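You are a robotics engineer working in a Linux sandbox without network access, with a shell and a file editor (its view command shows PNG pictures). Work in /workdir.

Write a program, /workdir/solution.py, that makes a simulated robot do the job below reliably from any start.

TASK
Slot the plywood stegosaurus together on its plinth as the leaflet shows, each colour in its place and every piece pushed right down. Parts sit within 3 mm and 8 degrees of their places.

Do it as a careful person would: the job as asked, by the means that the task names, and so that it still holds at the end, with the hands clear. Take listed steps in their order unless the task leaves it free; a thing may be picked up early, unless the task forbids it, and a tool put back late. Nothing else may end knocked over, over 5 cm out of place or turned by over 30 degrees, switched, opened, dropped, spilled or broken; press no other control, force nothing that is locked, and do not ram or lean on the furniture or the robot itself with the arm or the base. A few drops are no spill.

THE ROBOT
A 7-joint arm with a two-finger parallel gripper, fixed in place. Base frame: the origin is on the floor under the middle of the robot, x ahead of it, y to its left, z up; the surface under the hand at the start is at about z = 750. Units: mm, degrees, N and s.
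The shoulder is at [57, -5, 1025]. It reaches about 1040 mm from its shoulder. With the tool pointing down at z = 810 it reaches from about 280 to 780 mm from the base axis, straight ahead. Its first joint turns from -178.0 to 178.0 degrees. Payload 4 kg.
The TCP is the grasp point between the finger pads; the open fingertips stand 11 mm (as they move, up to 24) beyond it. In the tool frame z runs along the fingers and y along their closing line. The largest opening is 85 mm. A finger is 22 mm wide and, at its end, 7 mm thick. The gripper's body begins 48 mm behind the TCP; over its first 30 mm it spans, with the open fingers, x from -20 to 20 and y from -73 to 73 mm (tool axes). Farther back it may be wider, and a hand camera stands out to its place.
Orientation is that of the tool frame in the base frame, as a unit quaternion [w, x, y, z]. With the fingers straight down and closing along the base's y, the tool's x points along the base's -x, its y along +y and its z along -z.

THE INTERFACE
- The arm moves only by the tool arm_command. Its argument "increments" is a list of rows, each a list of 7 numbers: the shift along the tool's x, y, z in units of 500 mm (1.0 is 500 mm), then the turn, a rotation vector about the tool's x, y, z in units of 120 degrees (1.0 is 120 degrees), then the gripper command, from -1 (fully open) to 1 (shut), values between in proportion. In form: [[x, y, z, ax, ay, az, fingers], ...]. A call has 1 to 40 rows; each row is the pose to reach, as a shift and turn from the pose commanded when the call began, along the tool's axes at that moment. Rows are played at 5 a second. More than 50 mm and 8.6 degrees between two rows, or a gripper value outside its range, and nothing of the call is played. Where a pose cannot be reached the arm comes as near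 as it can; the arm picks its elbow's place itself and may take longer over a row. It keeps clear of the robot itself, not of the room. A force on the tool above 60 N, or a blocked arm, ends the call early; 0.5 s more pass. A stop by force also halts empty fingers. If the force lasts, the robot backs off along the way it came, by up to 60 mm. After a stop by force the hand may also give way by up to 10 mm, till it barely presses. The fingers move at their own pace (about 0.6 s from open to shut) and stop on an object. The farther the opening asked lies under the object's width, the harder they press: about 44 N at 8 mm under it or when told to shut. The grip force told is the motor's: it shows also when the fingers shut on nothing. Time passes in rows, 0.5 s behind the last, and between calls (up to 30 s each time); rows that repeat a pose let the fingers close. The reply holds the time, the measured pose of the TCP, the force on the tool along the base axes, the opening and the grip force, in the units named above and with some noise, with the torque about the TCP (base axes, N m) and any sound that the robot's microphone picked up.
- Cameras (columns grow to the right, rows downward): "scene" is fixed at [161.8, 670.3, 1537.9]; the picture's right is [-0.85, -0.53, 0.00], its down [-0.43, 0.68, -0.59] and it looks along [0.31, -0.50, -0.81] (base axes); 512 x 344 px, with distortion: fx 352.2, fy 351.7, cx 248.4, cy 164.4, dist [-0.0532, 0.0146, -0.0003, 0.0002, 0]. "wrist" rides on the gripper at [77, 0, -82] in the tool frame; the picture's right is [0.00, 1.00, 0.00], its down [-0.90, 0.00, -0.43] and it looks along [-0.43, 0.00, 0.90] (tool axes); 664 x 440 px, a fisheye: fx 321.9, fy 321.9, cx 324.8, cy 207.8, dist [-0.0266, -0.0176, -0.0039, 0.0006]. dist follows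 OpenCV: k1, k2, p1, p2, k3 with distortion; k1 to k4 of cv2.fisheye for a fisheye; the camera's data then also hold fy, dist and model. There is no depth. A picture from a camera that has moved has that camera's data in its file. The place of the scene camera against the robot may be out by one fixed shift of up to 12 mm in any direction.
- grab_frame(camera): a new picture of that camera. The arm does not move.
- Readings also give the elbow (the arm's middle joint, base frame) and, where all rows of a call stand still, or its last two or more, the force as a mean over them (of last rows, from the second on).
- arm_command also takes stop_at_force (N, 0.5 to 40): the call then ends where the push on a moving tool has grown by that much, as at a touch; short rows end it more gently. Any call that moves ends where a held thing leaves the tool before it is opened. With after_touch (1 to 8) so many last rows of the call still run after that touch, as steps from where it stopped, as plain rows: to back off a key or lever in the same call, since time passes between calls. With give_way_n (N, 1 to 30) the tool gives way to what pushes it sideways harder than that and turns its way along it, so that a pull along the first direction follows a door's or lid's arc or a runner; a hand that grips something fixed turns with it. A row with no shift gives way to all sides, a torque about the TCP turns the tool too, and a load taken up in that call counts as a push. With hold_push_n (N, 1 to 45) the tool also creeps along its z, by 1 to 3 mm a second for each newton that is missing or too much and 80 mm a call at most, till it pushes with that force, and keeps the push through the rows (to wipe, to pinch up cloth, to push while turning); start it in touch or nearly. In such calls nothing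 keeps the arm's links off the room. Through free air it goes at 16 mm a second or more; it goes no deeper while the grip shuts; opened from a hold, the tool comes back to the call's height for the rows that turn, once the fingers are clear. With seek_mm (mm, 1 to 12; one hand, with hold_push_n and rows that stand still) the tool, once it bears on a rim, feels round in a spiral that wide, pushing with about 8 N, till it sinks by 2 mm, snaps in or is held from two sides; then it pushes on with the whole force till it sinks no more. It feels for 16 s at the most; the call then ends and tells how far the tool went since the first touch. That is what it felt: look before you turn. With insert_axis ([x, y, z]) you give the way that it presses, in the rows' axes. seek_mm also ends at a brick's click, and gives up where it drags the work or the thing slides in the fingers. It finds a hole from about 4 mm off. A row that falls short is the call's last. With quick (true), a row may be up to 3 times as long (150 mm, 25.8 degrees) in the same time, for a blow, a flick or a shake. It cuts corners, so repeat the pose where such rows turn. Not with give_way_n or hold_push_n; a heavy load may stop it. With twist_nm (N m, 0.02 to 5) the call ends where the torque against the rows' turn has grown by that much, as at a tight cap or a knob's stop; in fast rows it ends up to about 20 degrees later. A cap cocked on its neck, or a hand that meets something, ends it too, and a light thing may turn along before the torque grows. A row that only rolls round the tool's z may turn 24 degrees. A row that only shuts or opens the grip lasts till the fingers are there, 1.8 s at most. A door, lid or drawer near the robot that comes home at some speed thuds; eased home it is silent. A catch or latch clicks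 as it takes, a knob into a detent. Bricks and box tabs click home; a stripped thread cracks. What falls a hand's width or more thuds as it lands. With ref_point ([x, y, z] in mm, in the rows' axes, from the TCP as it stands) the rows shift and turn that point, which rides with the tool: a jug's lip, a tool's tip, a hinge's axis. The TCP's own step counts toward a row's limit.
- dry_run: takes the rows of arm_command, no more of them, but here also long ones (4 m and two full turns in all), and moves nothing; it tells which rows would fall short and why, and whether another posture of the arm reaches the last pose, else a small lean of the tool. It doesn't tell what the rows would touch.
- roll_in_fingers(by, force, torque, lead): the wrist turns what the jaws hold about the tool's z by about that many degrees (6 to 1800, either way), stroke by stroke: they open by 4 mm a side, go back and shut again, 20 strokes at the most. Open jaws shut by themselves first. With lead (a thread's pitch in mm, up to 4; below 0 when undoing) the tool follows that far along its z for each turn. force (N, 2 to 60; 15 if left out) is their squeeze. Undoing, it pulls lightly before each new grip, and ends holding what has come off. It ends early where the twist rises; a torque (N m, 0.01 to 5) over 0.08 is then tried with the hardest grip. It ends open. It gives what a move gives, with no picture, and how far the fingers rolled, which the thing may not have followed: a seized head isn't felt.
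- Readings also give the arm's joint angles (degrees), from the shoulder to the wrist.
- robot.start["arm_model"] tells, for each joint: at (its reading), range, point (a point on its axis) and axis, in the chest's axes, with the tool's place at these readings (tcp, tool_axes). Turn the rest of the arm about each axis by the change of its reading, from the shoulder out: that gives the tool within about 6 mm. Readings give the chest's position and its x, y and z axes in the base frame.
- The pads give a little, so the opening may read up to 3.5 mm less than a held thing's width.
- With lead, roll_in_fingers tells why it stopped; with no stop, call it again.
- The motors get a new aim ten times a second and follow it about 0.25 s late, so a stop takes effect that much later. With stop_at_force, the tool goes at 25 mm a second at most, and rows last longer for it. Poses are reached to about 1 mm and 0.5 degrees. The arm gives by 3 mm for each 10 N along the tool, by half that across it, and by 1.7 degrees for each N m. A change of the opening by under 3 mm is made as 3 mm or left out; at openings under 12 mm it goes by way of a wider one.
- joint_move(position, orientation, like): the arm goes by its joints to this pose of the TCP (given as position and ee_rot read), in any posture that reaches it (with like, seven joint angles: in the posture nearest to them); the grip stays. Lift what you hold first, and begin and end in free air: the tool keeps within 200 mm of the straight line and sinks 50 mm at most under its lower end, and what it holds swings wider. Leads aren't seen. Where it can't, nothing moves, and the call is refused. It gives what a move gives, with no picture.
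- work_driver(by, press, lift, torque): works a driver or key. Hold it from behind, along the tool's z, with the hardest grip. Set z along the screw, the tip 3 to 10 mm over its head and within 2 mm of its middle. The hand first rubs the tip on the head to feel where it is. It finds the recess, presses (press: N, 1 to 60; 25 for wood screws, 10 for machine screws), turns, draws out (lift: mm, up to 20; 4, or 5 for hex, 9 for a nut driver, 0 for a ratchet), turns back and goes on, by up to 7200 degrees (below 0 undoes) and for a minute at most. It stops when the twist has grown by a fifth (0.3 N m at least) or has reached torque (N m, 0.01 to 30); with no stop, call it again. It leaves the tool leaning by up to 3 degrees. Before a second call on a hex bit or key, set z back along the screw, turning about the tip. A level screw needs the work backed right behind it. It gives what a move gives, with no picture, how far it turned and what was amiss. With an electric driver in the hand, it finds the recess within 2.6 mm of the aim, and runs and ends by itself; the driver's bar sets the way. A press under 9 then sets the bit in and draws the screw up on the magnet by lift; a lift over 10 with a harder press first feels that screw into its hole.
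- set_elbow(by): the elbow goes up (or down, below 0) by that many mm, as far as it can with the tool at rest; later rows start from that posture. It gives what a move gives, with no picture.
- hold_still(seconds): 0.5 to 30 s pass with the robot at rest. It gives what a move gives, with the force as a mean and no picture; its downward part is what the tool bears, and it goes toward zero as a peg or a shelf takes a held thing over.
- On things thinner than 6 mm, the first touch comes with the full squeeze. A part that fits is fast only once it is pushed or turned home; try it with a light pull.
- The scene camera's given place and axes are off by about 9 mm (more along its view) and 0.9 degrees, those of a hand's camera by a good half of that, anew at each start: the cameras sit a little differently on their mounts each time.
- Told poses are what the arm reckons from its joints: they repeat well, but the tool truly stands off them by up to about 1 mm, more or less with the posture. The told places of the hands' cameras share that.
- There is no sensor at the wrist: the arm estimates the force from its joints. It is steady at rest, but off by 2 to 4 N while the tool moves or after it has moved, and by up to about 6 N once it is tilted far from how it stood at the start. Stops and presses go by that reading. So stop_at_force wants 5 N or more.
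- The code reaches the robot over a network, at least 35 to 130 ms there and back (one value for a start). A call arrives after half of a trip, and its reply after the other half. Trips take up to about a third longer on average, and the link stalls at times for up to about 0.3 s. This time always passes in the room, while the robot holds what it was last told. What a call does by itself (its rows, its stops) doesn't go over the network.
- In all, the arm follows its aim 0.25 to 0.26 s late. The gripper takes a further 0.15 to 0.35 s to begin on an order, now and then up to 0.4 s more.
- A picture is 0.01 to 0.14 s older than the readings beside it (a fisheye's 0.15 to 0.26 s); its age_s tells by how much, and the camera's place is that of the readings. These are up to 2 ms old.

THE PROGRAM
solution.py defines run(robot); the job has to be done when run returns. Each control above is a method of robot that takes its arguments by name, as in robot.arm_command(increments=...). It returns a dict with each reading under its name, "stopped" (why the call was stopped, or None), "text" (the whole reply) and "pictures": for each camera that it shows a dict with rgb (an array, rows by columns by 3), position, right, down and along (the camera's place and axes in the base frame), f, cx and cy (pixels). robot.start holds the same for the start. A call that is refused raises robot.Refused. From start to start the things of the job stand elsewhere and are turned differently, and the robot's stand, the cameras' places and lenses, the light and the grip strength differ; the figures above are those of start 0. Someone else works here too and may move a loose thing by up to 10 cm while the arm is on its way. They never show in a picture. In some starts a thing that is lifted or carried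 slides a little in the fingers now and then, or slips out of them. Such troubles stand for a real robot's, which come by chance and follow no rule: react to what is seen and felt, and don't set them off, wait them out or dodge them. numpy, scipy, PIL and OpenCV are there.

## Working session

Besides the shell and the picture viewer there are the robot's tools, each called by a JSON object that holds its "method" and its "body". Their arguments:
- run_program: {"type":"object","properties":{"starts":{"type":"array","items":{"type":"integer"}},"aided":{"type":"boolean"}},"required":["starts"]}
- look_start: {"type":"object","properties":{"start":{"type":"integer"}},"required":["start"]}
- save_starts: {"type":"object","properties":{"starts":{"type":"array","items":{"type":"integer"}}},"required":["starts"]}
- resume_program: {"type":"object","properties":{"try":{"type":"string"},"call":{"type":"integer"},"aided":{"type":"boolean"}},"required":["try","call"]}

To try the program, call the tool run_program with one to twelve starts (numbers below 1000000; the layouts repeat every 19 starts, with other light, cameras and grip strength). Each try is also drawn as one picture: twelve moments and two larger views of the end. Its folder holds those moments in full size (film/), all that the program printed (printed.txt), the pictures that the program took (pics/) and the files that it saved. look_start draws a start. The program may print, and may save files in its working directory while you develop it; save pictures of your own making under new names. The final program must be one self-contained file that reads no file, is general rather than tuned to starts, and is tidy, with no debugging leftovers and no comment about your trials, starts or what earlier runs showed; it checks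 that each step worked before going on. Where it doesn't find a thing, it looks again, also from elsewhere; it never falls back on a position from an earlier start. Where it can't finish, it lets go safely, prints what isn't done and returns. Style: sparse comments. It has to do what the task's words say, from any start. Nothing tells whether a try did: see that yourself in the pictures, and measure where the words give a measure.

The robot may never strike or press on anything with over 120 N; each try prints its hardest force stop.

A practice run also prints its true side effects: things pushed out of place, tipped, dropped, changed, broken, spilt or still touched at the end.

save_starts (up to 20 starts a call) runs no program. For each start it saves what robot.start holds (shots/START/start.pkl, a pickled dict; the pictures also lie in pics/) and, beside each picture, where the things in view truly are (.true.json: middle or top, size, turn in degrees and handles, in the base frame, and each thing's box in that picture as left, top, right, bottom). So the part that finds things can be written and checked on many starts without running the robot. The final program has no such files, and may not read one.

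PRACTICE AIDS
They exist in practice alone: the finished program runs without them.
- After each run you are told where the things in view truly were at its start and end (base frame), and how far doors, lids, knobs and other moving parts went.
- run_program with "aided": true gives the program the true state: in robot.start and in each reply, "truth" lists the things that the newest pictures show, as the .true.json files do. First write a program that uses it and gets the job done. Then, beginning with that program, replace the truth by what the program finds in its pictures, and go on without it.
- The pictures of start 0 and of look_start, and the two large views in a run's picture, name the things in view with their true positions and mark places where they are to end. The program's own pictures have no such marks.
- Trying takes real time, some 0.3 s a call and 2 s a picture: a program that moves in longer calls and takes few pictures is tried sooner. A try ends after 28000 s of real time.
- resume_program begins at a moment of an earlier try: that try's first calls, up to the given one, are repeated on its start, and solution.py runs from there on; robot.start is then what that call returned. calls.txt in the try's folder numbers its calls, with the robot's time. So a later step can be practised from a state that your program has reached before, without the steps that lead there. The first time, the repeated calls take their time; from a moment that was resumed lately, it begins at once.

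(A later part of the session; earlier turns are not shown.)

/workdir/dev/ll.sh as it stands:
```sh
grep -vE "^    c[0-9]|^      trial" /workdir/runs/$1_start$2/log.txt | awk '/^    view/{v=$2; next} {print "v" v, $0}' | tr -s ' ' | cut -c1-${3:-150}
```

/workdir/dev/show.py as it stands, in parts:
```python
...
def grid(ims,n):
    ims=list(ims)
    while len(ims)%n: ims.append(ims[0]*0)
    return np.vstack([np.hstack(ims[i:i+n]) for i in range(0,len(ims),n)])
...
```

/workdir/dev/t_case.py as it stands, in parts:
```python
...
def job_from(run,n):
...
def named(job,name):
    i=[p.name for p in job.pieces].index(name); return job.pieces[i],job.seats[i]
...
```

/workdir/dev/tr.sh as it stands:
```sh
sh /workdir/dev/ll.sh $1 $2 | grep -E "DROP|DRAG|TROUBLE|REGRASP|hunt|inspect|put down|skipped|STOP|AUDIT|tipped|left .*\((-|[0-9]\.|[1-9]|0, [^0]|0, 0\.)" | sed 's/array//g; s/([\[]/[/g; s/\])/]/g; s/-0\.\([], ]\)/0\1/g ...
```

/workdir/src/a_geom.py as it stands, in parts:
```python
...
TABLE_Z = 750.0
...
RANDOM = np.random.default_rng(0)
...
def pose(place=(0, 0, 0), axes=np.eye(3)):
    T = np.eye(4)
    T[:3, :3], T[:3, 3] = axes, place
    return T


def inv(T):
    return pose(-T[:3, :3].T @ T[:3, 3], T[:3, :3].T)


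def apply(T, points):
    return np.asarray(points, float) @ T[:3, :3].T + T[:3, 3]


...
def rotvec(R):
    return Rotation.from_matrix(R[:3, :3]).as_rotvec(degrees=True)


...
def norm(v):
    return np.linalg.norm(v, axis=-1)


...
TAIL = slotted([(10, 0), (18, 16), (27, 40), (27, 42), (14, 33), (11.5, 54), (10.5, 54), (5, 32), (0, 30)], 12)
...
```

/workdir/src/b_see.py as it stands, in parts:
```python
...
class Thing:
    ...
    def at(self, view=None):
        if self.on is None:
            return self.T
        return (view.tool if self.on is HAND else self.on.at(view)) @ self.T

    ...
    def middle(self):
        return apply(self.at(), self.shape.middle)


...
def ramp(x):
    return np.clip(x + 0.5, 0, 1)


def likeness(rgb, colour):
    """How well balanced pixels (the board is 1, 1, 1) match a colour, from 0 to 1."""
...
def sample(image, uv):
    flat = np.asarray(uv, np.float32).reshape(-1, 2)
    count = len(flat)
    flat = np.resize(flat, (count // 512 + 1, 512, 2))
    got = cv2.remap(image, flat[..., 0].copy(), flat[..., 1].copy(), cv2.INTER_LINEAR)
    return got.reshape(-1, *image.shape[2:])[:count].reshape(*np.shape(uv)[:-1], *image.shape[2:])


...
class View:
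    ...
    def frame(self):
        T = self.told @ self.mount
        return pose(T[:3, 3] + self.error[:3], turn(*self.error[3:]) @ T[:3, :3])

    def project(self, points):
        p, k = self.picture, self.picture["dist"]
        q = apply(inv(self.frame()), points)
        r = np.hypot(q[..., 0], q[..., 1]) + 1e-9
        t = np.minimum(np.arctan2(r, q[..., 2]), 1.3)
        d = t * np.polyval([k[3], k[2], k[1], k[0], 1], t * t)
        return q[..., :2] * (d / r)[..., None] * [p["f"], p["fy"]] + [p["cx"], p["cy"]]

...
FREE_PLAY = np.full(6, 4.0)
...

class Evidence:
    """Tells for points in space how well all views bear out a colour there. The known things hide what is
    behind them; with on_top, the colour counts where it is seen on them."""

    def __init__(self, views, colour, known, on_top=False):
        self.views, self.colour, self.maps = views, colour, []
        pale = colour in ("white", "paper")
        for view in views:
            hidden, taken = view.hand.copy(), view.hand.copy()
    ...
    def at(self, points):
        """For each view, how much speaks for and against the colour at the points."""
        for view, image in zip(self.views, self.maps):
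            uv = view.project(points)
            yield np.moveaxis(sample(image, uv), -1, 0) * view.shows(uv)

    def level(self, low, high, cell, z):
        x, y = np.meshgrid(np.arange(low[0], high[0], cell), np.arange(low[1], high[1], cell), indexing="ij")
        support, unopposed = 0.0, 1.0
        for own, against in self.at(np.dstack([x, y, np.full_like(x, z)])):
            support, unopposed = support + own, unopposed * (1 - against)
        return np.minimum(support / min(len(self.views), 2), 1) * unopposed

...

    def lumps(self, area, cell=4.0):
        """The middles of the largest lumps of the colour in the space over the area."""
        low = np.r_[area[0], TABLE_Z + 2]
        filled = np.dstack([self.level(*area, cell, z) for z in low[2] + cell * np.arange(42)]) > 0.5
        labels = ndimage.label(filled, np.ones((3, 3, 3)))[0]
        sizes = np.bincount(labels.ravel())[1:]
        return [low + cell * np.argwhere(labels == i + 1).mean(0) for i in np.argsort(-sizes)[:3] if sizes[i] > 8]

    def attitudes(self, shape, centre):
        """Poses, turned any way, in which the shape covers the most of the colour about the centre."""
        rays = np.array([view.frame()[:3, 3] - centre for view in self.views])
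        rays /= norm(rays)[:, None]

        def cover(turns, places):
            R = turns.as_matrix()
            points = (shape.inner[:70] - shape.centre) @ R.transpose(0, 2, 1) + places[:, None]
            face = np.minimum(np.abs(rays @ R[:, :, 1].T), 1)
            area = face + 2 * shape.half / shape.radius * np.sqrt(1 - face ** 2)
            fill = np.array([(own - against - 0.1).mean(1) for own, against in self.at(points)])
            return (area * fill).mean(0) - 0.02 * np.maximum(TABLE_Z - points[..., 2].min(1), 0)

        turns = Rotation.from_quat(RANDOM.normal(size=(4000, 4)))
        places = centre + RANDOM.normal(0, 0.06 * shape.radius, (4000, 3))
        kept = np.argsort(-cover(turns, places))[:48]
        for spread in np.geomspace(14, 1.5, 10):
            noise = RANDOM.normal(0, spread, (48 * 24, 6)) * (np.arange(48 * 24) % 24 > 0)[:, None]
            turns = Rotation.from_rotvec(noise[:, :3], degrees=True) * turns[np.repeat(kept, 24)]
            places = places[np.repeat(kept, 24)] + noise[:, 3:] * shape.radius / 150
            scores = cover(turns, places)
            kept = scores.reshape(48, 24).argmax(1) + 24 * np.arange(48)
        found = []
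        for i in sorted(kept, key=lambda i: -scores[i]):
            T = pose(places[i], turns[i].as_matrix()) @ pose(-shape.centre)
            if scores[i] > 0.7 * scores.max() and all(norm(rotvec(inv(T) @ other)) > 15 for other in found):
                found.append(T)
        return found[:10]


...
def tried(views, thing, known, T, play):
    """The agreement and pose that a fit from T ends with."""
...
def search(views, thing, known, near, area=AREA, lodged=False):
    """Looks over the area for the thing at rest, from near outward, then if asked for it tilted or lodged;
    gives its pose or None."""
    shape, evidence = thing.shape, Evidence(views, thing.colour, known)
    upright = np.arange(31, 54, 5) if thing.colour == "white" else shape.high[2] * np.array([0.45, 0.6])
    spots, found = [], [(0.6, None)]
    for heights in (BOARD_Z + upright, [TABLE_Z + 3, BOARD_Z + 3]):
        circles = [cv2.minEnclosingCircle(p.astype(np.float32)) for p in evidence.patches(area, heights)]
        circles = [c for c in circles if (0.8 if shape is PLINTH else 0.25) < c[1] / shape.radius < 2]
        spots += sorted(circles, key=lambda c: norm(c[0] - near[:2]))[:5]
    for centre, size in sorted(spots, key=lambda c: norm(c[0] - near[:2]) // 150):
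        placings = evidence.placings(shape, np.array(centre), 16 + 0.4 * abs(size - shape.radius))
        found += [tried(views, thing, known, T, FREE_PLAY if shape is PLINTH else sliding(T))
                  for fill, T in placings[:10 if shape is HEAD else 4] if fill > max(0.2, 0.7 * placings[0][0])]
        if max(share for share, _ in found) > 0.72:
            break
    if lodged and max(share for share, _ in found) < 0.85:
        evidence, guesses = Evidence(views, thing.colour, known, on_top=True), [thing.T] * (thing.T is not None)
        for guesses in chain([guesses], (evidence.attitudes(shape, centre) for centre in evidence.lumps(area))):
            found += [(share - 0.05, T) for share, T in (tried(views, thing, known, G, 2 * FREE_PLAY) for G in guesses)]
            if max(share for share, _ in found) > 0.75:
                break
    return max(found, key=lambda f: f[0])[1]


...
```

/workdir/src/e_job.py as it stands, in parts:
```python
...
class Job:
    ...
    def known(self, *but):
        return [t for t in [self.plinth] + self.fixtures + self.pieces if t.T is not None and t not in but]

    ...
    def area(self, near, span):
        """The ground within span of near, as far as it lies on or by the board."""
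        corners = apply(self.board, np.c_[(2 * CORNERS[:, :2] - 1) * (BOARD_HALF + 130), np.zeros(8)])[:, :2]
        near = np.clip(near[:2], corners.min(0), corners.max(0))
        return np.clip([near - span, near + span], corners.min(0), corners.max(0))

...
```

```bash
cd /workdir; for s in 146 145 136 149; do echo == $s; sh dev/tr.sh 026 $s; done
```

```text
== 146
v9 inspect head ([591.87, 309.87, 771.67], [ 0., 0, 1.])
v11 DROP back legs 13 16 [570. 185.1 893.7]
v11 TROUBLE front legs dropped for practice
v37 left 0.2 (1.5, 0) [-2.6 0.3 5.1]
v46 DROP purple rib 7 11 [555.8 17.6 934.9]
v46 TROUBLE purple rib dropped for practice
v50 hunt purple rib 200 ([440.12, 105.07, 786.85], [0, 0, 1.])
v53 inspect purple rib ([439.95, 105.45, 786.97], [0., 0., 1.])
v85 DROP tail 1 7 [522.7 9.7 879.5]
v85 TROUBLE tail dropped for practice
v89 hunt tail 200 None
v94 hunt tail 500 None
v101 hunt tail 1000 None
v101 STOP can't find the tail
== 145
v9 inspect head ([426.09, 413.1 , 772.23], [ 0., 0, 1.])
v29 DROP yellow rib 5 16 [550.5 137.7 934.9]
v29 TROUBLE yellow rib dropped for practice
v33 hunt yellow rib 200 ([551.27, 138. , 786.96], [0, 0., 1.])
v36 inspect yellow rib ([551.51, 138.42, 786.86], [0., 0., 1.])
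v36 REGRASP yellow rib 4.1 width 46.0 to [404.74 289.68] [0. 0. 1.] lean [ 0. -0.09]
v38 put down [ 0.2 -0.27 0.5 -0.15 -0.13 -0.01] [-1. -1.9 4.8]
v41 inspect yellow rib ([403.37, 290.44, 787.18], [0, 0, 1.])
v79 DROP back blue plate 6 14 [624.8 150.6 920.8]
v79 TROUBLE back blue plate dropped for practice
v83 hunt back blue plate 200 ([623.76, 155.5 , 796.65], [-0.01, 0. , 1. ])
v86 inspect back blue plate ([623.59, 155.37, 797.17], [0, 0, 1.])
v94 DROP back pink plate 21 28 [ 570.8 311.1 1008.2]
v94 TROUBLE back pink plate dropped for practice
v98 hunt back pink plate 200 ([498.81, 166.39, 770.99], [0.39, 0.88, 0.27])
v101 inspect back pink plate ([499.18, 166.53, 770.87], [0.37, 0.89, 0.25])
v101 REGRASP back pink plate 7.2 width 43.4 to [394.24 271.5 ] [0. 1. 0.] lean [ 14.83 -10.29]
v103 put down [ 0.09 0.16 0.92 -0.12 0.11 -0.04] [-0.2 -0.6 3.8]
v106 inspect back pink plate ([404.14, 290.12, 762.25], [0, 1., 0.])
v106 REGRASP back pink plate 10.4 width 35.0 to [404.74 289.68] [0. 0. 1.] lean [-28. 61.94]
v108 put down [ 0.54 0.09 -0.02 -0.06 0.26 -0.07] [-0.7 2.4 2.2]
v111 inspect back pink plate ([405.42, 289.1 , 779.68], [0, 0, 1.])
== 136
v9 inspect head ([403.08, 507.52, 771.8 ], [0, 0., 1.])
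v22 left -0.1 (0, -0.4) [0.4 0. 1.3]
v37 DROP orange rib 4 14 [580.3 54.7 935.4]
v37 TROUBLE orange rib dropped for practice
v41 hunt orange rib 200 ([591.61, 89.84, 768.24], [ 0.05, -0.98, -0.19])
v44 inspect orange rib ([591.32, 89.62, 768.49], [ 0.06, -0.98, -0.19])
v44 REGRASP orange rib 12.1 width 56.0 to [354.86 299.91] [0. 0. 1.] lean [ 61.83 -39.07]
v46 put down [-0.37 0.53 -1.03 -0.01 -0.31 -0.12] [ 1.4 -0.7 2.3]
v49 inspect orange rib ([354.73, 299.85, 790.88], [0., 0., 1.])
v62 left -0.3 (1.5, 0) [0.2 1.1 3.5]
v65 DROP purple rib 10 11 [519.7 184.5 937.1]
v65 TROUBLE purple rib dropped for practice
v72 hunt purple rib 200 ([405.88, 275.37, 761.78], [0, 1., 0])
v75 inspect purple rib ([406.03, 274.99, 762.2 ], [0, 1., 0.])
v75 REGRASP purple rib 10.5 width 46.0 to [354.86 299.91] [0. 0. 1.] lean [-28. 61.88]
v77 put down [ 0.56 0.28 -0.25 0.06 0.13 0. ] [1.7 0.2 2.9]
v80 inspect purple rib ([354.73, 300.48, 786.75], [0, 0, 1.])
v112 DROP tail 2 7 [472.5 109.1 909.6]
v112 TROUBLE tail dropped for practice
v116 hunt tail 200 ([475.69, 109.65, 785.75], [0, 0., 1.])
v119 inspect tail ([475.61, 109.97, 785.54], [0, 0., 1.])
== 149
v9 inspect head ([491.19, 228.7 , 772.66], [0., 0., 1.])
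v35 DROP orange rib 3 13 [679.4 -45.4 934.9]
v35 TROUBLE orange rib dropped for practice
v39 hunt orange rib 200 ([690.17, -59.43, 802.06], [-0.31, 0.41, 0.86])
v42 inspect orange rib ([690.26, -59.51, 802.23], [-0.31, 0.41, 0.86])
v42 REGRASP orange rib 1.7 width 6.0 to [453.63 -75.12] [0. 0. 1.] lean [ 0. 19.76]
v44 put down [-0.13 -0.21 -0.29 0.09 -0.07 0.13] [-2.4 -0.1 2.5]
v47 inspect orange rib ([452.51, -74.17, 791.12], [0, 0., 1.])
v61 DROP purple rib 7 10 [611.2 45.3 936.6]
v61 TROUBLE purple rib dropped for practice
v65 hunt purple rib 200 ([544.34, 16.96, 786.16], [ 0. , -0.4 , -0.92])
v68 inspect purple rib ([544.59, 16.98, 786.55], [ 0. , -0.4 , -0.92])
v68 REGRASP purple rib 9.3 width 46.0 to [453.58 117.88] [ 0. -1. 0.] lean [-28. 38.4]
v70 put down [-0.08 -0.2 0.49 -0.25 0.16 -0.02] [-2.1 -0.3 4.1]
v73 inspect purple rib ([453.88, 90.03, 762.85], [0, 1., 0.])
v73 REGRASP purple rib 9.6 width 46.0 to [453.58 89.88] [0. 0. 1.] lean [-28. 61.93]
v75 put down [ 0.62 -0.41 -0.19 0.19 0.03 0.06] [-1.1 -2.5 3. ]
v78 inspect purple rib ([453.39, 89.5 , 787.13], [0., 0., 1.])
v117 DROP head 2 8 [502. 232.7 873.5]
v117 TROUBLE head dropped for practice
v121 hunt head 200 ([505.16, 237.83, 772. ], [ 0., 0, 1.])
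v124 inspect head ([505.41, 237.77, 772.77], [0., 0., 1.])
```

View /workdir/runs/026_start146/film.png

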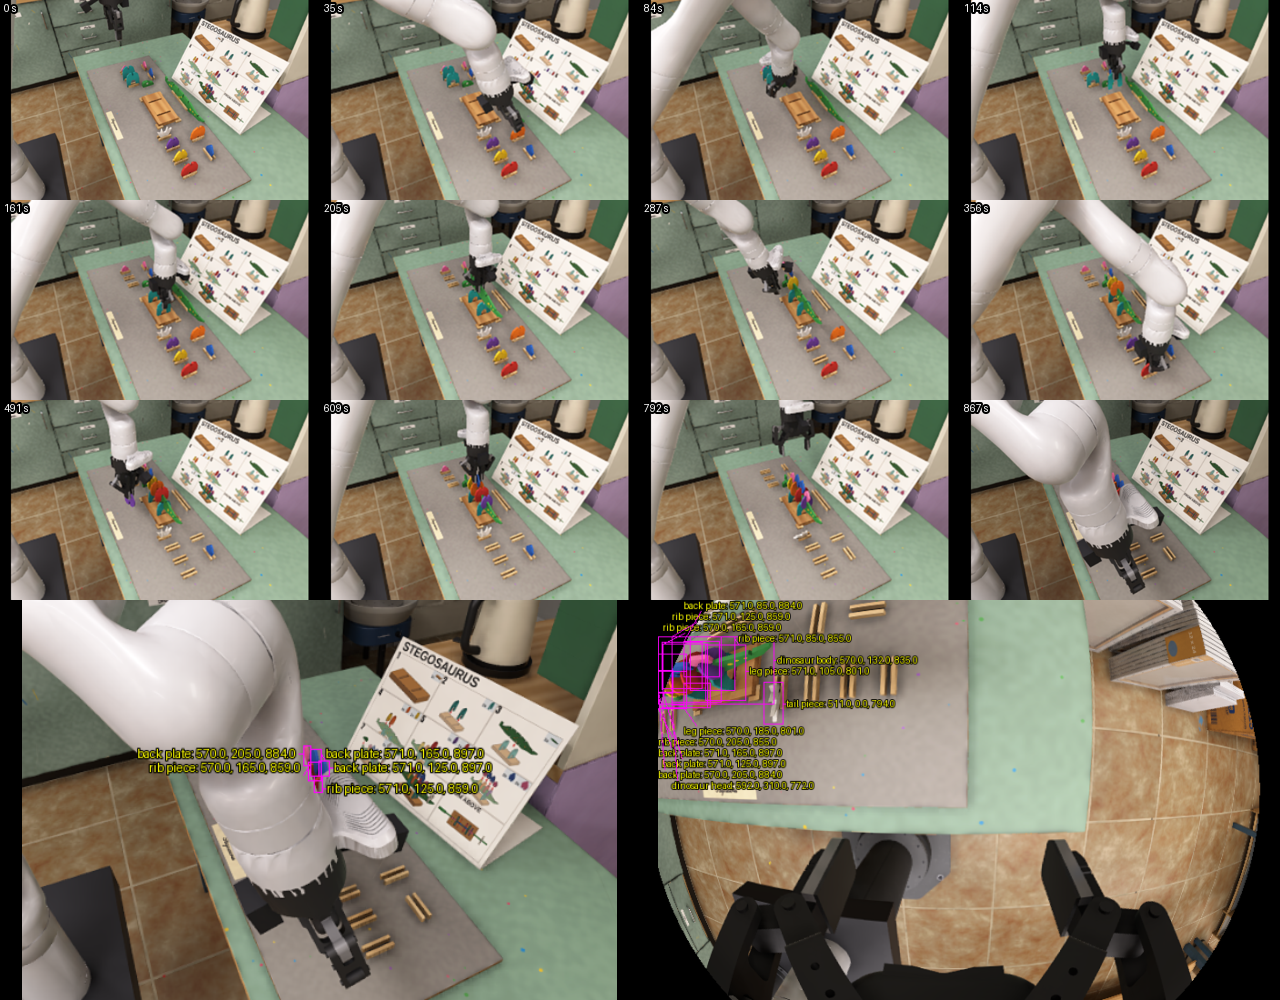

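```bash
cd /workdir; cat dev/t_tail.py; grep -n "trial tail" runs/026_start146/log.txt | tail -40 | cut -c1-120; cat > /tmp/t.py <<'E'
from dev.lib import *
ims=[]
for n in (86,87,88,89):
    v=V('026_start146',n); uv=v.project(np.array([511.,0,794])).astype(int)
    a=bgr(v); m=(likeness(v.rgb,'white')*255).astype(np.uint8)
    x0,y0=np.clip(uv-70,0,[664-140,440-140])
    ims+=[cv2.resize(a[y0:y0+140,x0:x0+140],None,fx=2.3,fy=2.3,interpolation=cv2.INTER_CUBIC),cv2.resize(cv2.cvtColor(m[y0:y0+140,x0:x0+140],cv2.COLOR_GRAY2BGR),None,fx=2.3,fy=2.3)]
cv2.imwrite('v/a.png',grid(ims[::2]+ims[1::2],4))
E
cp /tmp/t.py dev/t_tmp.py; python -m dev.t_tmp
```

```text
from dev.t_case import *
job,v=job_from('025_start136',107); tail,_=named(job,'tail'); T=tail.T; m=tail.middle()
vs=[V('025_start136',n) for n in (108,109,110)]
for g in (None,T):
    tail.T=g; t=time.time()
    print(search(vs,tail,job.known(tail),m,job.area(m,90),True) is not None, time.time()-t)
826:      trial tail 0.29 [392.47 152.39 786.06] [ 0. -0.  1.]
827:      trial tail 0.3 [391.3  136.65 776.95] [ 0. -0.  1.]
828:      trial tail 0.15 [584.21 278.44 776.98] [ 0. -0.  1.]
829:      trial tail 0.18 [599.51 259.79 786.02] [-0.  0.  1.]
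830:      trial tail 0.24 [579.73 280.12 786.01] [ 0. -0.  1.]
831:      trial tail 0.15 [587.72 268.13 761.98] [-0.  1. -0.]
832:      trial tail 0.25 [225.21 202.98 753.01] [-0.  1.  0.]
833:      trial tail 0.25 [235.19 193.15 753.02] [0. 1. 0.]
834:      trial tail 0.28 [227.63 195.84 761.98] [ 0.  1. -0.]
835:      trial tail 0.27 [237.1  195.41 762.01] [0. 1. 0.]
836:      trial tail 0.38 [386.65 142.98 792.98] [-0.71  0.65  0.29]
837:      trial tail 0.38 [383.67 147.52 785.22] [-0.77  0.64 -0.01]
838:      trial tail 0.32 [383.28 137.16 778.8 ] [ 0.71 -0.69 -0.13]
839:      trial tail 0.24 [385.69 121.22 779.77] [0.01 0.66 0.75]
840:      trial tail 0.31 [379.49 132.63 765.65] [-0.6  -0.66  0.46]
841:      trial tail 0.31 [380.58 135.63 782.67] [ 0.12 -0.75 -0.65]
842:      trial tail 0.39 [383.34 147.67 784.4 ] [ 0.57 -0.56  0.6 ]
843:      trial tail 0.39 [383.15 148.23 777.5 ] [-0.39  0.59  0.71]
844:      trial tail 0.31 [383.7  140.   778.82] [ 0.58 -0.66 -0.48]
845:      trial tail 0.32 [382.5  143.24 782.07] [-0.76 -0.59  0.28]
846:      trial tail 0.4 [226.93 164.51 885.65] [ 0.32  0.67 -0.67]
847:      trial tail 0.25 [236.95 170.58 883.23] [-0.22 -0.62 -0.76]
848:      trial tail 0.33 [240.25 163.78 887.25] [-0.34 -0.71 -0.62]
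849:      trial tail 0.38 [251.25 161.35 883.18] [ 0.46  0.87 -0.19]
850:      trial tail 0.43 [232.08 163.97 892.31] [-0.15 -0.67  0.72]
851:      trial tail 0.36 [244.12 162.41 882.6 ] [0.13 0.87 0.48]
852:      trial tail 0.41 [233.14 159.87 884.06] [ 0.29 -0.87 -0.41]
853:      trial tail 0.28 [232.37 158.93 889.4 ] [-0.46  0.71  0.54]
854:      trial tail 0.28 [245.67 169.11 885.34] [-0.33 -0.73  0.59]
855:      trial tail 0.3 [241.99 166.21 891.14] [0.11 0.4  0.91]
856:      trial tail 0.18 [394.77  65.53 850.98] [-0.66  0.6  -0.46]
857:      trial tail 0.19 [395.49  62.9  860.78] [-0.85  0.48 -0.24]
858:      trial tail 0.24 [395.1   69.85 863.41] [ 0.81 -0.52 -0.27]
859:      trial tail 0.23 [396.76  74.13 862.02] [-0.38  0.47  0.8 ]
860:      trial tail 0.24 [395.1   68.58 865.26] [ 0.91 -0.39  0.16]
861:      trial tail 0.27 [396.28  58.24 857.34] [-0.79 -0.48 -0.38]
862:      trial tail 0.23 [391.46  71.36 855.18] [ 0.6  -0.54 -0.59]
863:      trial tail 0.23 [392.22  70.63 848.8 ] [ 0.01  0.58 -0.81]
864:      trial tail 0.18 [394.74  65.22 854.7 ] [-0.37  0.56 -0.74]
865:      trial tail 0.16 [397.67  69.78 855.7 ] [-0.08 -0.46  0.88]
```

View /workdir/v/a.png

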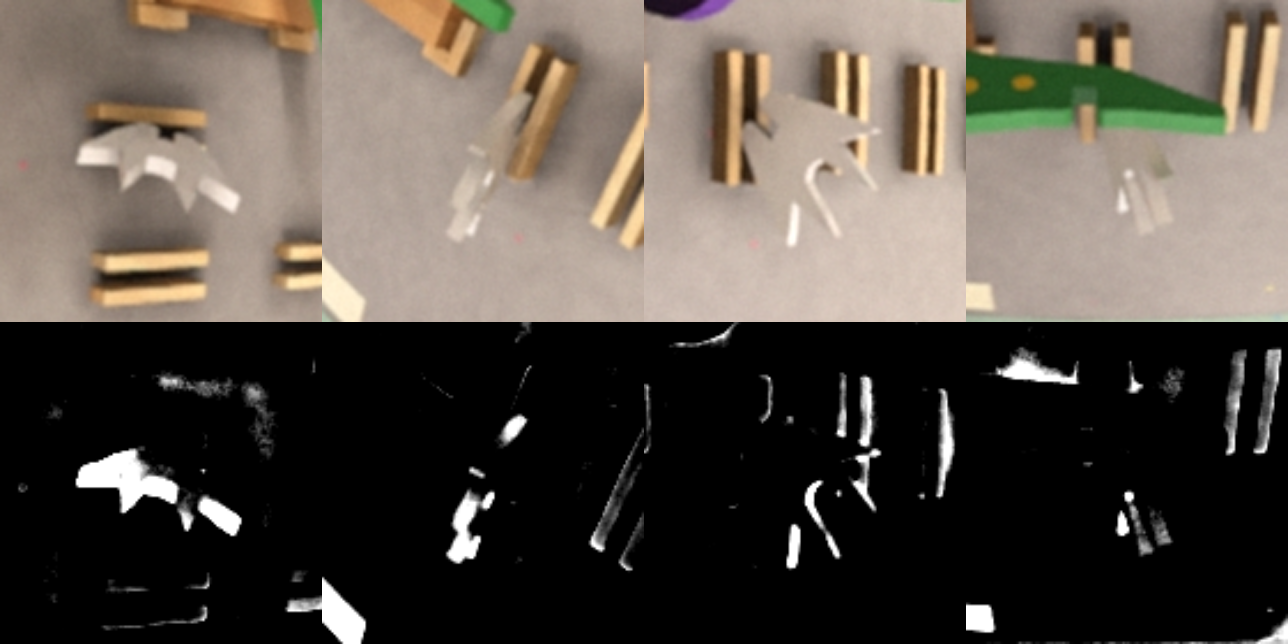

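```bash
cd /workdir; cat > dev/t_tmp.py <<'E'
from dev.t_case import *
QUIET[0]=True
job,v=job_from('026_start146',89); tail,_=named(job,'tail')
vs=[V('026_start146',n) for n in (86,87,88,89)]
near=np.array([522.7,9.7,879.5]); known=job.known(tail)
ev=Evidence(vs,'white',known,on_top=True); area=job.area(near,200); cell=4.
low=np.r_[area[0],TABLE_Z+2]
vol=np.dstack([ev.level(*area,cell,z) for z in low[2]+cell*np.arange(42)])
for th in (0.5,0.3,0.2):
    labels=ndimage.label(vol>th,np.ones((3,3,3)))[0]; sizes=np.bincount(labels.ravel())[1:]
    print(th,[(int(sizes[i]),(low+cell*np.argwhere(labels==i+1).mean(0)).round()) for i in np.argsort(-sizes)[:7]])
for c in ([511,0,794.],[511,-5,805.]):
    t=time.time()
    r=[tried(vs,tail,known,G,2*FREE_PLAY) for G in ev.attitudes(TAIL,np.array(c))]
    print(time.time()-t,[(round(s,2),apply(T,TAIL.middle).round(),T[2,:3].round(2)) for s,T in sorted(r,key=lambda f:-f[0])[:3]])
E
python -m dev.t_tmp
```

```text
0.5 [(1172, array([386., 134., 768.])), (243, array([417., 166., 822.])), (95, array([606., 183., 849.])), (17, array([462.,   1., 843.])), (17, array([ 581., -101.,  905.])), (16, array([495.,   1., 796.])), (14, array([578., -84., 911.]))]
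0.3 [(2194, array([397., 138., 785.])), (1548, array([ 433., -131.,  863.])), (1436, array([614., 151., 860.])), (525, array([ 363., -141.,  896.])), (405, array([372.,  62., 850.])), (292, array([406., 151., 867.])), (290, array([402., 157., 896.]))]
0.2 [(4336, array([409., 143., 803.])), (1850, array([ 433., -128.,  864.])), (1825, array([612., 147., 859.])), (998, array([365.,  61., 860.])), (685, array([403., 142., 865.])), (627, array([475.,  26., 857.])), (559, array([ 362., -141.,  896.]))]
0.5299177169799805 [(np.float64(0.28), array([508.,  -6., 789.]), array([ 0.37, -0.11, -0.92]))]
0.5322134494781494 [(np.float64(0.24), array([508.,  -2., 794.]), array([ 0.18, -0.2 , -0.96]))]
```

```bash
cd /workdir; cat > dev/t_tmp.py <<'E'
from dev.t_case import *
QUIET[0]=True
def attitudes(self, shape, centre, N=4000, S=0.06):
    rays = np.array([view.frame()[:3, 3] - centre for view in self.views]); rays /= norm(rays)[:, None]
    k=len(shape.band)//60
    local=np.vstack([shape.inner[:40],shape.band[::k]])-shape.centre
    normal=np.vstack([np.tile([0,1,0],(40,1)),shape.band_out[::k]])
    A=cv2.contourArea(shape.outline.astype(np.float32))
    size=np.r_[np.full(40,A/40),np.full(len(local)-40,k*shape.half)]/A
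    def cover(turns, places):
        R = turns.as_matrix().transpose(0, 2, 1)
        points, normals = local @ R + places[:, None], normal @ R
        total=0
        for ray,(own,against) in zip(rays,self.at(points)):
            c=normals@ray; s=np.where(np.arange(len(local))<40,np.sign(c),c>0)
            lit=ramp((normals[...,2]*s-0.35)/0.5)
            total=total+(c*s*size*(own*(0.3+0.7*lit)-lit*(against+0.1))).sum(1)
        return total/len(rays) - 0.02 * np.maximum(TABLE_Z - points[..., 2].min(1), 0)
    turns = Rotation.from_quat(RANDOM.normal(size=(N, 4)))
    places = centre + RANDOM.normal(0, S * shape.radius, (N, 3))
    kept = np.argsort(-cover(turns, places))[:48]
    for spread in np.geomspace(14, 1.5, 10):
        noise = RANDOM.normal(0, spread, (48 * 24, 6)) * (np.arange(48 * 24) % 24 > 0)[:, None]
        turns = Rotation.from_rotvec(noise[:, :3], degrees=True) * turns[np.repeat(kept, 24)]
        places = places[np.repeat(kept, 24)] + noise[:, 3:] * shape.radius / 150
        scores = cover(turns, places)
        kept = scores.reshape(48, 24).argmax(1) + 24 * np.arange(48)
    found = []
    for i in sorted(kept, key=lambda i: -scores[i]):
        T = pose(places[i], turns[i].as_matrix()) @ pose(-shape.centre)
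        if scores[i] > 0.7 * scores.max() and all(norm(rotvec(inv(T) @ other)) > 15 for other in found):
            found.append(T)
    return found[:10]
for run,ns,cs in (('026_start146',(86,87,88,89),([511,0,794.],[495,1,796.],[522,10,785.])),('025_start136',(108,109,110),(None,))):
  job,v=job_from(run,ns[-1] if run[2]=='6' else 107); tail,_=named(job,'tail')
  vs=[V(run,n) for n in ns]; known=job.known(tail)
  ev=Evidence(vs,'white',known,on_top=True)
  for c in cs:
   c=tail.middle() if c is None else np.array(c)
   for N,S in ((4000,.06),(4000,.3),(12000,.3)):
    t=time.time()
    r=[tried(vs,tail,known,G,2*FREE_PLAY) for G in attitudes(ev,TAIL,c,N,S)]
    print(c,N,S,'%.1f'%(time.time()-t),len(r),[(round(float(s),2),*apply(T,TAIL.middle).round().tolist(),T[2,:3].round(2).tolist()) for s,T in sorted(r,key=lambda f:-f[0])[:2]])
E
python -m dev.t_tmp
```

```text
[511.   0. 794.] 4000 0.06 1.3 6 [(0.8, 512.0, -0.0, 793.0, [-0.55, -0.4, 0.73]), (0.35, 512.0, -2.0, 789.0, [-0.38, -0.09, 0.92])]
[511.   0. 794.] 4000 0.3 1.1 4 [(0.38, 519.0, -5.0, 789.0, [0.78, 0.1, -0.62]), (0.36, 519.0, -4.0, 785.0, [0.21, -0.07, 0.98])]
[511.   0. 794.] 12000 0.3 2.0 9 [(0.38, 516.0, -3.0, 783.0, [-0.85, -0.05, -0.52]), (0.38, 511.0, -3.0, 791.0, [0.43, 0.12, 0.89])]
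[495.   1. 796.] 4000 0.06 1.3 6 [(0.28, 505.0, -3.0, 798.0, [-0.92, 0.06, 0.38]), (0.27, 504.0, -3.0, 796.0, [0.98, -0.11, 0.19])]
[495.   1. 796.] 4000 0.3 1.4 8 [(0.36, 514.0, -4.0, 790.0, [0.59, -0.09, 0.8]), (0.35, 511.0, -2.0, 790.0, [-0.4, -0.1, 0.91])]
[495.   1. 796.] 12000 0.3 1.7 4 [(0.36, 511.0, -2.0, 791.0, [-0.42, -0.11, 0.9]), (0.33, 510.0, -3.0, 786.0, [0.95, 0.1, -0.3])]
[522.  10. 785.] 4000 0.06 0.9 2 [(0.35, 512.0, -3.0, 791.0, [0.26, -0.08, 0.96]), (0.35, 519.0, -4.0, 788.0, [0.77, 0.14, -0.63])]
[522.  10. 785.] 4000 0.3 1.2 5 [(0.37, 517.0, -4.0, 785.0, [0.82, 0.1, -0.56]), (0.36, 519.0, -4.0, 785.0, [0.2, -0.06, 0.98])]
[522.  10. 785.] 12000 0.3 1.8 6 [(0.37, 519.0, -5.0, 785.0, [0.19, -0.02, 0.98]), (0.36, 519.0, -4.0, 785.0, [-0.2, 0.04, 0.98])]
[464.69 127.59 772.41] 4000 0.06 1.0 8 [(0.91, 465.0, 128.0, 773.0, [-0.04, -0.99, -0.1]), (0.91, 465.0, 128.0, 773.0, [0.04, 0.99, -0.1])]
[464.69 127.59 772.41] 4000 0.3 1.1 9 [(0.91, 465.0, 128.0, 773.0, [0.03, 1.0, -0.09]), (0.91, 465.0, 128.0, 773.0, [0.04, 0.99, -0.1])]
[464.69 127.59 772.41] 12000 0.3 1.3 7 [(0.91, 465.0, 128.0, 773.0, [0.04, 0.99, -0.1]), (0.91, 465.0, 128.0, 773.0, [0.04, 0.99, -0.1])]
```

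```bash
cd /workdir; cat > dev/t_tmp.py <<'E'
from dev.t_case import *
QUIET[0]=True
def edgemap(view,known,sig):
    g=cv2.GaussianBlur(view.rgb,(0,0),0.8)
    gx,gy=(cv2.Sobel(g,-1,1,0)/8),(cv2.Sobel(g,-1,0,1)/8)
    a,b,c=(gx*gx).sum(2),(gy*gy).sum(2),(gx*gy).sum(2)
    m=np.sqrt(a+b); w=ramp((m-0.03)/0.03)/(a+b+1e-9)
    return cv2.GaussianBlur(np.dstack([(a-b)*w,2*c*w]).astype(np.float32),(0,0),sig)
def attitudes(self, shape, centre, N=4000, S=0.06, E=1., known=()):
    rays = np.array([view.frame()[:3, 3] - centre for view in self.views]); rays /= norm(rays)[:, None]
    k=len(shape.band)//60
    local=np.vstack([shape.inner[:40],shape.band[::k]])-shape.centre
    normal=np.vstack([np.tile([0,1,0],(40,1)),shape.band_out[::k]])
    tang=np.cross(shape.band_out[::k],[0,1,0])
    A=cv2.contourArea(shape.outline.astype(np.float32))
    size=np.r_[np.full(40,A/40),np.full(len(local)-40,k*shape.half)]/A
    maps=[edgemap(v,known,2.0) for v in self.views]
    def cover(turns, places):
        R = turns.as_matrix().transpose(0, 2, 1)
        points, normals = local @ R + places[:, None], normal @ R
        total=0
        for view,em,ray,(own,against) in zip(self.views,maps,rays,self.at(points)):
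            c=normals@ray; s=np.where(np.arange(len(local))<40,np.sign(c),c>0)
            lit=ramp((normals[...,2]*s-0.35)/0.5)
            total=total+(c*s*size*(own*(0.3+0.7*lit)-lit*(against+0.1))).sum(1)
            p=points[:,40:]+(normals[:,:1]*s[:,:1,None])*shape.half
            uv=view.project(p); d=view.project(p+0.5*tang@R)-uv
            e=sample(em,uv); n2=norm(d)**2+1e-6
            total=total+E*(-(e[...,0]*(d[...,0]**2-d[...,1]**2)+e[...,1]*2*d[...,0]*d[...,1])/n2*np.sqrt(n2/n2.max())).mean(1)
        return total/len(rays) - 0.02 * np.maximum(TABLE_Z - points[..., 2].min(1), 0)
    turns = Rotation.from_quat(RANDOM.normal(size=(N, 4)))
    places = centre + RANDOM.normal(0, S * shape.radius, (N, 3))
    kept = np.argsort(-cover(turns, places))[:48]
    for spread in np.geomspace(14, 1.5, 10):
        noise = RANDOM.normal(0, spread, (48 * 24, 6)) * (np.arange(48 * 24) % 24 > 0)[:, None]
        turns = Rotation.from_rotvec(noise[:, :3], degrees=True) * turns[np.repeat(kept, 24)]
        places = places[np.repeat(kept, 24)] + noise[:, 3:] * shape.radius / 150
        scores = cover(turns, places)
        kept = scores.reshape(48, 24).argmax(1) + 24 * np.arange(48)
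    found = []
    for i in sorted(kept, key=lambda i: -scores[i]):
        T = pose(places[i], turns[i].as_matrix()) @ pose(-shape.centre)
        if scores[i] > 0.7 * scores.max() and all(norm(rotvec(inv(T) @ other)) > 15 for other in found):
            found.append(T)
    return found[:10]
for run,ns,cs in (('026_start146',(86,87,88,89),([511,0,794.],[495,1,796.],[522,10,785.])),):
  job,v=job_from(run,ns[-1] if run[2]=='6' else 107); tail,_=named(job,'tail')
  vs=[V(run,n) for n in ns]; known=job.known(tail)
  ev=Evidence(vs,'white',known,on_top=True)
  for c in cs:
   c=tail.middle() if c is None else np.array(c)
   for N,S,E in ((4000,.25,1),(4000,.25,3),(16000,.25,1),(16000,.25,3)):
    t=time.time()
    r=[tried(vs,tail,known,G,2*FREE_PLAY) for G in attitudes(ev,TAIL,c,N,S,E)]
    print(c,N,S,E,'%.1f'%(time.time()-t),len(r),[(round(float(s),2),*apply(T,TAIL.middle).round().tolist(),T[2,:3].round(2).tolist()) for s,T in sorted(r,key=lambda f:-f[0])[:1]])
E
python -m dev.t_tmp
```

```text
[511.   0. 794.] 4000 0.25 1 1.6 3 [(0.8, 512.0, -0.0, 793.0, [0.55, 0.4, 0.73])]
[511.   0. 794.] 4000 0.25 3 1.7 3 [(0.8, 512.0, -0.0, 793.0, [-0.55, -0.4, 0.73])]
[511.   0. 794.] 16000 0.25 1 3.1 3 [(0.81, 512.0, -0.0, 793.0, [-0.55, -0.4, 0.73])]
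[511.   0. 794.] 16000 0.25 3 3.5 10 [(0.8, 512.0, -0.0, 793.0, [-0.55, -0.4, 0.73])]
[495.   1. 796.] 4000 0.25 1 1.4 1 [(0.81, 512.0, -0.0, 793.0, [-0.55, -0.4, 0.73])]
[495.   1. 796.] 4000 0.25 3 1.8 7 [(0.8, 512.0, -0.0, 793.0, [0.55, 0.4, 0.73])]
[495.   1. 796.] 16000 0.25 1 2.9 3 [(0.8, 512.0, -0.0, 793.0, [0.55, 0.4, 0.73])]
[495.   1. 796.] 16000 0.25 3 3.4 9 [(0.8, 512.0, -0.0, 793.0, [0.55, 0.4, 0.73])]
[522.  10. 785.] 4000 0.25 1 1.7 4 [(0.8, 512.0, -0.0, 793.0, [-0.55, -0.4, 0.73])]
[522.  10. 785.] 4000 0.25 3 2.1 10 [(0.81, 512.0, -0.0, 793.0, [-0.55, -0.4, 0.73])]
[522.  10. 785.] 16000 0.25 1 2.9 3 [(0.81, 512.0, -0.0, 793.0, [-0.55, -0.4, 0.73])]
[522.  10. 785.] 16000 0.25 3 3.3 10 [(0.81, 512.0, -0.0, 793.0, [-0.55, -0.4, 0.73])]
```

```bash
cd /workdir; cp -r src old/src_026; python - <<'E'
s=open('src/b_see.py').read()
old=s[s.index("    def lumps(self"):s.index("        turns = Rotation.from_quat(RANDOM")]
new='''    def lumps(self, area, near, cell=4.0):
        """The middles of some lumps of the colour in the space over the area, large and near ones first."""
        low = np.r_[area[0], TABLE_Z + 2]
        filled = np.dstack([self.level(*area, cell, z) for z in low[2] + cell * np.arange(42)]) > 0.5
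        labels = ndimage.label(filled, np.ones((3, 3, 3)))[0]
        sizes = np.bincount(labels.ravel())
        middles = {i: low + cell * np.argwhere(labels == i).mean(0) for i in np.flatnonzero(sizes > 8)[1:]}
        order = sorted(middles, key=lambda i: (30 + norm(middles[i][:2] - near[:2])) / min(sizes[i], 40))
        return [middles[i] for i in order[:4]]

    def attitudes(self, shape, centre):
        """Poses about the centre, turned any way, in which the shape covers the colour and follows edges."""
        rays = np.array([view.frame()[:3, 3] - centre for view in self.views])
        rays /= norm(rays)[:, None]
        lines = [edge_lines(view) for view in self.views]
        inner, ring = shape.inner[:50] - shape.centre, shape.band[::len(shape.band) // 60] - shape.centre

        def cover(turns, places):
            R = turns.as_matrix().transpose(0, 2, 1)
            points, outline = inner @ R + places[:, None], ring @ R + places[:, None]
            score = -0.08 * np.maximum(TABLE_Z - outline[..., 2].min(1), 0)
            for view, image, face, (own, against) in zip(self.views, lines, rays @ R[:, 1].T, self.at(points)):
                area = np.abs(face) + 2 * shape.half / shape.radius * np.sqrt(1.001 - face ** 2)
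                uv = view.project(outline + (shape.half * np.sign(face)[:, None] * R[:, 1])[:, None])
                along = (np.roll(uv, 1, axis=1) - np.roll(uv, -1, axis=1)) @ [1, 1j]
                met = -(sample(image, uv) @ [1, -1j] * along ** 2).real / (np.abs(along) + 1e-6)
                score += area * (own - against - 0.1).mean(1) + EDGE * met.mean(1) / np.abs(along).max()
            return score

'''
s=s.replace(old,new)
s=s.replace("RANDOM.normal(0, 0.06 * shape.radius, (4000, 3))","RANDOM.normal(0, SPREAD * shape.radius, (6000, 3))").replace("RANDOM.normal(size=(4000, 4))","RANDOM.normal(size=(6000, 4))")
s=s.replace('''class Evidence:''','''EDGE, SPREAD = 2, 0.2
def edge_lines(view):
    """Where the view shows edges, each as a unit vector at twice the angle of its slope."""
    smooth = cv2.GaussianBlur(view.rgb, (0, 0), 0.8)
    slope = (cv2.Sobel(smooth, -1, 1, 0) + 1j * cv2.Sobel(smooth, -1, 0, 1)) / 8
    lines = (slope ** 2).sum(2) * ramp(norm(slope) / 0.03 - 1) / (norm(slope) ** 2 + 1e-9)
    return cv2.GaussianBlur(np.dstack([lines.real, lines.imag]).astype(np.float32), (0, 0), 2)


class Evidence:''')
s=s.replace("evidence.lumps(area))","evidence.lumps(area, near))")
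open('src/b_see.py','w').write(s)
E
cat > dev/t_lodged.py <<'E'
from dev.t_case import *
import subprocess,sys,os
QUIET[0]=True
import dev.lib as L
cases=[('026_start146',89,4,'tail',np.array([511.,0,794]),None)]
for d in sorted(glob.glob('runs/0[12][3456]_start*')):
    run=os.path.basename(d); out=subprocess.run(['sh','dev/ll.sh',*run.split('_start'),'300'],capture_output=True,text=True).stdout
    for l in out.split('\n'):
        m=re.match(r'v(\d+) +hunt (.*?) 200 \(array\(\[(.*?)\]\), array\(\[(.*?)\]',l)
        if m:
            p,u=(np.array(eval('['+g+']')) for g in m.groups()[2:])
            if np.abs(u).max()<0.985 or u[2]<-0.5 or abs(u[0])>.5: cases.append((run,int(m[1]),4,m[2],p,u))
print(len(cases))
params=eval(sys.argv[1])
for run,n,k,name,p,u in cases:
    try: job,v=job_from(run,n)
    except Exception as e: print(run,e); continue
    piece,_=named(job,name); vs=[V(run,i) for i in range(n-k+1,n+1)]; known=job.known(piece); out=[]
    ev=Evidence(vs,piece.colour,known,on_top=True); near=p+[25,-20,0]
    cs=ev.lumps(job.area(near,200),near); ds=[round(float(norm(c-p))) for c in cs]
    for L.EDGE,L.SPREAD in params:
        t=time.time(); r=[tried(vs,piece,known,G,2*FREE_PLAY) for G in (ev.attitudes(piece.shape,cs[int(np.argmin(ds))]) if cs else [])]
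        s,T=max(r,key=lambda f:f[0]) if r else (0,np.eye(4))
        out.append('%.2f/%d'%(s,norm(apply(T,piece.shape.middle)-p)))
    print(run,name,ds,*out,'%.1fs'%(time.time()-t),flush=True)
E
timeout 570 python -m dev.t_lodged "[(0,.06),(1,.2),(2,.2),(4,.2)]"
```

```text
54
026_start146 tail [16, 70, 172, 179] 0.23/15 0.80/1 0.44/29 0.51/2 1.5s
013_start0 orange rib [2, 76, 97, 155] 0.96/0 0.96/0 0.96/0 0.96/0 1.7s
013_start0 orange rib [11, 93, 142, 150] 0.97/0 0.96/0 0.96/0 0.96/0 1.6s
013_start0 orange rib [9, 92, 134, 151] 0.96/0 0.96/0 0.96/0 0.96/0 1.6s
013_start0 orange rib [11, 94, 140, 149] 0.96/0 0.96/0 0.96/0 0.96/0 1.6s
013_start0 orange rib [11, 90, 73, 133] 0.96/0 0.96/0 0.95/0 0.96/0 1.6s
013_start0 orange rib [11, 94, 139, 150] 0.97/0 0.97/0 0.97/0 0.97/0 1.7s
013_start11 front blue plate [32, 3] 0.96/0 0.96/0 0.96/0 0.96/0 1.4s
013_start11 front blue plate [31, 7] 0.97/0 0.97/0 0.97/0 0.97/0 1.4s
013_start11 front blue plate [30, 7] 0.97/0 0.97/0 0.97/0 0.97/0 1.7s
013_start11 front blue plate [30, 7] 0.96/0 0.96/0 0.96/0 0.96/0 1.4s
013_start11 front blue plate [31, 7] 0.98/0 0.98/0 0.98/0 0.98/0 1.3s
013_start11 front blue plate [31, 7] 0.96/0 0.96/0 0.96/0 0.96/0 1.3s
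013_start12 front legs [6, 248] 0.99/0 0.99/0 0.99/0 0.99/0 0.8s
013_start12 front legs [6, 250] 0.98/0 0.98/0 0.98/0 0.98/0 0.8s
013_start12 front legs [6, 251] 0.98/0 0.98/0 0.98/0 0.98/0 0.8s
013_start12 front legs [6, 251] 0.98/0 0.98/0 0.98/0 0.98/0 0.8s
013_start12 front legs [6, 250] 0.98/0 0.98/0 0.98/0 0.98/0 0.9s
013_start12 front legs [6, 251] 0.98/0 0.99/0 0.98/0 0.98/0 0.9s
013_start13 head [3, 284] 0.96/0 0.97/0 0.97/0 0.97/0 1.3s
013_start13 head [3, 284, 266, 293] 0.54/4 0.93/0 0.93/0 0.93/0 1.4s
013_start13 head [3, 284, 293, 266] 0.51/4 0.92/0 0.92/0 0.93/0 1.4s
013_start13 head [3, 284, 266, 291] 0.94/0 0.94/0 0.94/0 0.94/0 1.4s
013_start13 head [3, 284, 293, 266] 0.53/4 0.93/0 0.93/0 0.93/0 1.4s
013_start13 head [3, 284, 293, 266] 0.93/0 0.93/0 0.93/0 0.65/4 1.4s
013_start2 front legs [12] 0.92/0 0.92/0 0.92/0 0.92/0 0.9s
013_start2 purple rib [6, 52] 0.84/0 0.84/0 0.84/0 0.84/0 0.9s
013_start4 back blue plate [7] 0.93/0 0.93/0 0.93/0 0.93/0 1.1s
013_start4 head [4] 0.95/0 0.94/0 0.95/0 0.94/0 0.9s
013_start5 head [3] 0.65/4 0.94/0 0.94/0 0.94/0 1.4s
014_start125 back pink plate [7] 0.88/0 0.87/0 0.87/0 0.87/0 1.2s
014_start129 back pink plate [6] 0.87/0 0.87/0 0.86/0 0.86/0 1.4s
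014_start132 red rib [1] 0.94/0 0.94/0 0.94/0 0.94/0 1.5s
014_start132 red rib [2] 0.98/0 0.98/0 0.98/0 0.98/0 1.5s
025_start133 back legs [11] 0.89/0 0.89/0 0.89/0 0.89/0 0.9s
025_start136 purple rib [7, 203] 0.96/0 0.97/0 0.97/0 0.96/0 0.9s
025_start140 back legs [85, 8, 140, 137] 0.99/0 0.99/0 0.99/0 0.99/0 1.0s
025_start140 front legs [8, 73, 133, 151] 0.94/0 0.94/0 0.94/0 0.94/0 0.9s
025_start145 back blue plate [2] 0.96/0 0.96/0 0.96/0 0.96/0 1.3s
025_start145 back blue plate [3] 0.96/0 0.96/0 0.96/0 0.96/0 1.3s
025_start145 back blue plate [3] 0.97/0 0.97/0 0.97/0 0.97/0 1.3s
025_start145 back blue plate [2] 0.98/0 0.98/0 0.98/0 0.98/0 1.4s
025_start145 back blue plate [3] 0.97/0 0.96/0 0.96/0 0.96/0 1.4s
025_start145 back blue plate [3] 0.96/0 0.96/0 0.96/0 0.96/0 1.4s
025_start146 purple rib [5, 44] 0.91/0 0.91/0 0.91/0 0.91/0 1.2s
025_start146 purple rib [2] 0.85/0 0.85/0 0.86/0 0.85/0 1.1s
025_start146 purple rib [2] 0.87/0 0.87/0 0.87/0 0.87/0 1.1s
025_start146 purple rib [2] 0.86/0 0.85/0 0.86/0 0.86/0 1.3s
025_start146 purple rib [2] 0.85/0 0.85/0 0.85/0 0.85/0 1.3s
025_start146 purple rib [2] 0.86/0 0.86/0 0.86/0 0.85/0 1.1s
026_start136 orange rib [9, 104, 103, 95] 0.94/0 0.94/0 0.94/0 0.94/0 0.9s
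026_start145 back pink plate [4] 0.85/0 0.85/0 0.84/0 0.85/0 1.0s
026_start149 orange rib [13, 60, 68, 97] 0.93/0 0.94/0 0.94/0 0.93/0 1.2s
026_start149 purple rib [5] 0.94/0 0.94/0 0.94/0 0.94/0 1.1s
```

```bash
cd /workdir; python - <<'E'
s=open('src/b_see.py').read()
old=s[s.index("            for view, image, face, (own"):s.index("            return score\n")]
new='''            for view, image, ray, (own, against) in zip(self.views, lines, rays, self.at(points)):
                face = R[:, 1] * np.sign(R[:, 1] @ ray)[:, None]
                area = face @ ray + 2 * shape.half / shape.radius * norm(np.cross(face, ray))
                # a white face stands out from the board only where it is lit from above
                lit = ramp(2 * face[:, 2] - 0.7) if self.colour == "white" else 1
                uv = view.project(outline + shape.half * face[:, None])
                along = (np.roll(uv, 1, axis=1) - np.roll(uv, -1, axis=1)) @ [1, 1j]
                met = -(sample(image, uv) @ [1, -1j] * along ** 2).real / (np.abs(along) + 1e-6)
                score += area * (own.mean(1) - lit * (against.mean(1) + 0.1)) + EDGE * met.mean(1) / np.abs(along).max()
'''
s=s.replace(old,new)
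open('src/b_see.py','w').write(s)
E
cat > dev/t_tmp.py <<'E'
from dev.t_case import *
import dev.lib as L
QUIET[0]=True
for run,ns,n,cs in (('026_start146',(86,87,88,89),89,([495,1,796.],[522,10,785.])),('026_start146',(86,87,88),89,([495,1,796.],)),('025_start136',(108,109,110),107,(None,))):
  job,v=job_from(run,n); tail,_=named(job,'tail')
  vs=[V(run,n) for n in ns]; known=job.known(tail)
  ev=Evidence(vs,'white',known,on_top=True)
  for c in cs:
   c=tail.middle() if c is None else np.array(c)
   for L.EDGE,L.SPREAD in ((1,.2),(2,.2),(3,.2),(1.5,.3)):
    print(c,L.EDGE,L.SPREAD,['%.2f'%max([0]+[tried(vs,tail,known,G,2*FREE_PLAY)[0] for G in ev.attitudes(TAIL,c)]) for _ in range(6)])
E
python -m dev.t_tmp
```

```text
[495.   1. 796.] 1 0.2 ['0.81', '0.24', '0.35', '0.24', '0.34', '0.24']
[495.   1. 796.] 2 0.2 ['0.34', '0.28', '0.50', '0.51', '0.80', '0.51']
[495.   1. 796.] 3 0.2 ['0.50', '0.80', '0.44', '0.80', '0.80', '0.32']
[495.   1. 796.] 1.5 0.3 ['0.51', '0.37', '0.81', '0.50', '0.80', '0.63']
[522.  10. 785.] 1 0.2 ['0.80', '0.53', '0.80', '0.80', '0.81', '0.80']
[522.  10. 785.] 2 0.2 ['0.42', '0.80', '0.41', '0.44', '0.80', '0.44']
[522.  10. 785.] 3 0.2 ['0.40', '0.80', '0.80', '0.42', '0.51', '0.41']
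[522.  10. 785.] 1.5 0.3 ['0.51', '0.41', '0.80', '0.81', '0.81', '0.80']
[495.   1. 796.] 1 0.2 ['0.80', '0.35', '0.35', '0.81', '0.36', '0.41']
[495.   1. 796.] 2 0.2 ['0.42', '0.39', '0.40', '0.37', '0.81', '0.81']
[495.   1. 796.] 3 0.2 ['0.40', '0.51', '0.38', '0.80', '0.37', '0.80']
[495.   1. 796.] 1.5 0.3 ['0.40', '0.81', '0.81', '0.39', '0.40', '0.80']
[464.69 127.59 772.41] 1 0.2 ['0.91', '0.91', '0.91', '0.91', '0.90', '0.91']
[464.69 127.59 772.41] 2 0.2 ['0.91', '0.91', '0.91', '0.91', '0.92', '0.91']
[464.69 127.59 772.41] 3 0.2 ['0.91', '0.90', '0.91', '0.91', '0.91', '0.91']
[464.69 127.59 772.41] 1.5 0.3 ['0.91', '0.91', '0.91', '0.91', '0.91', '0.91']
```

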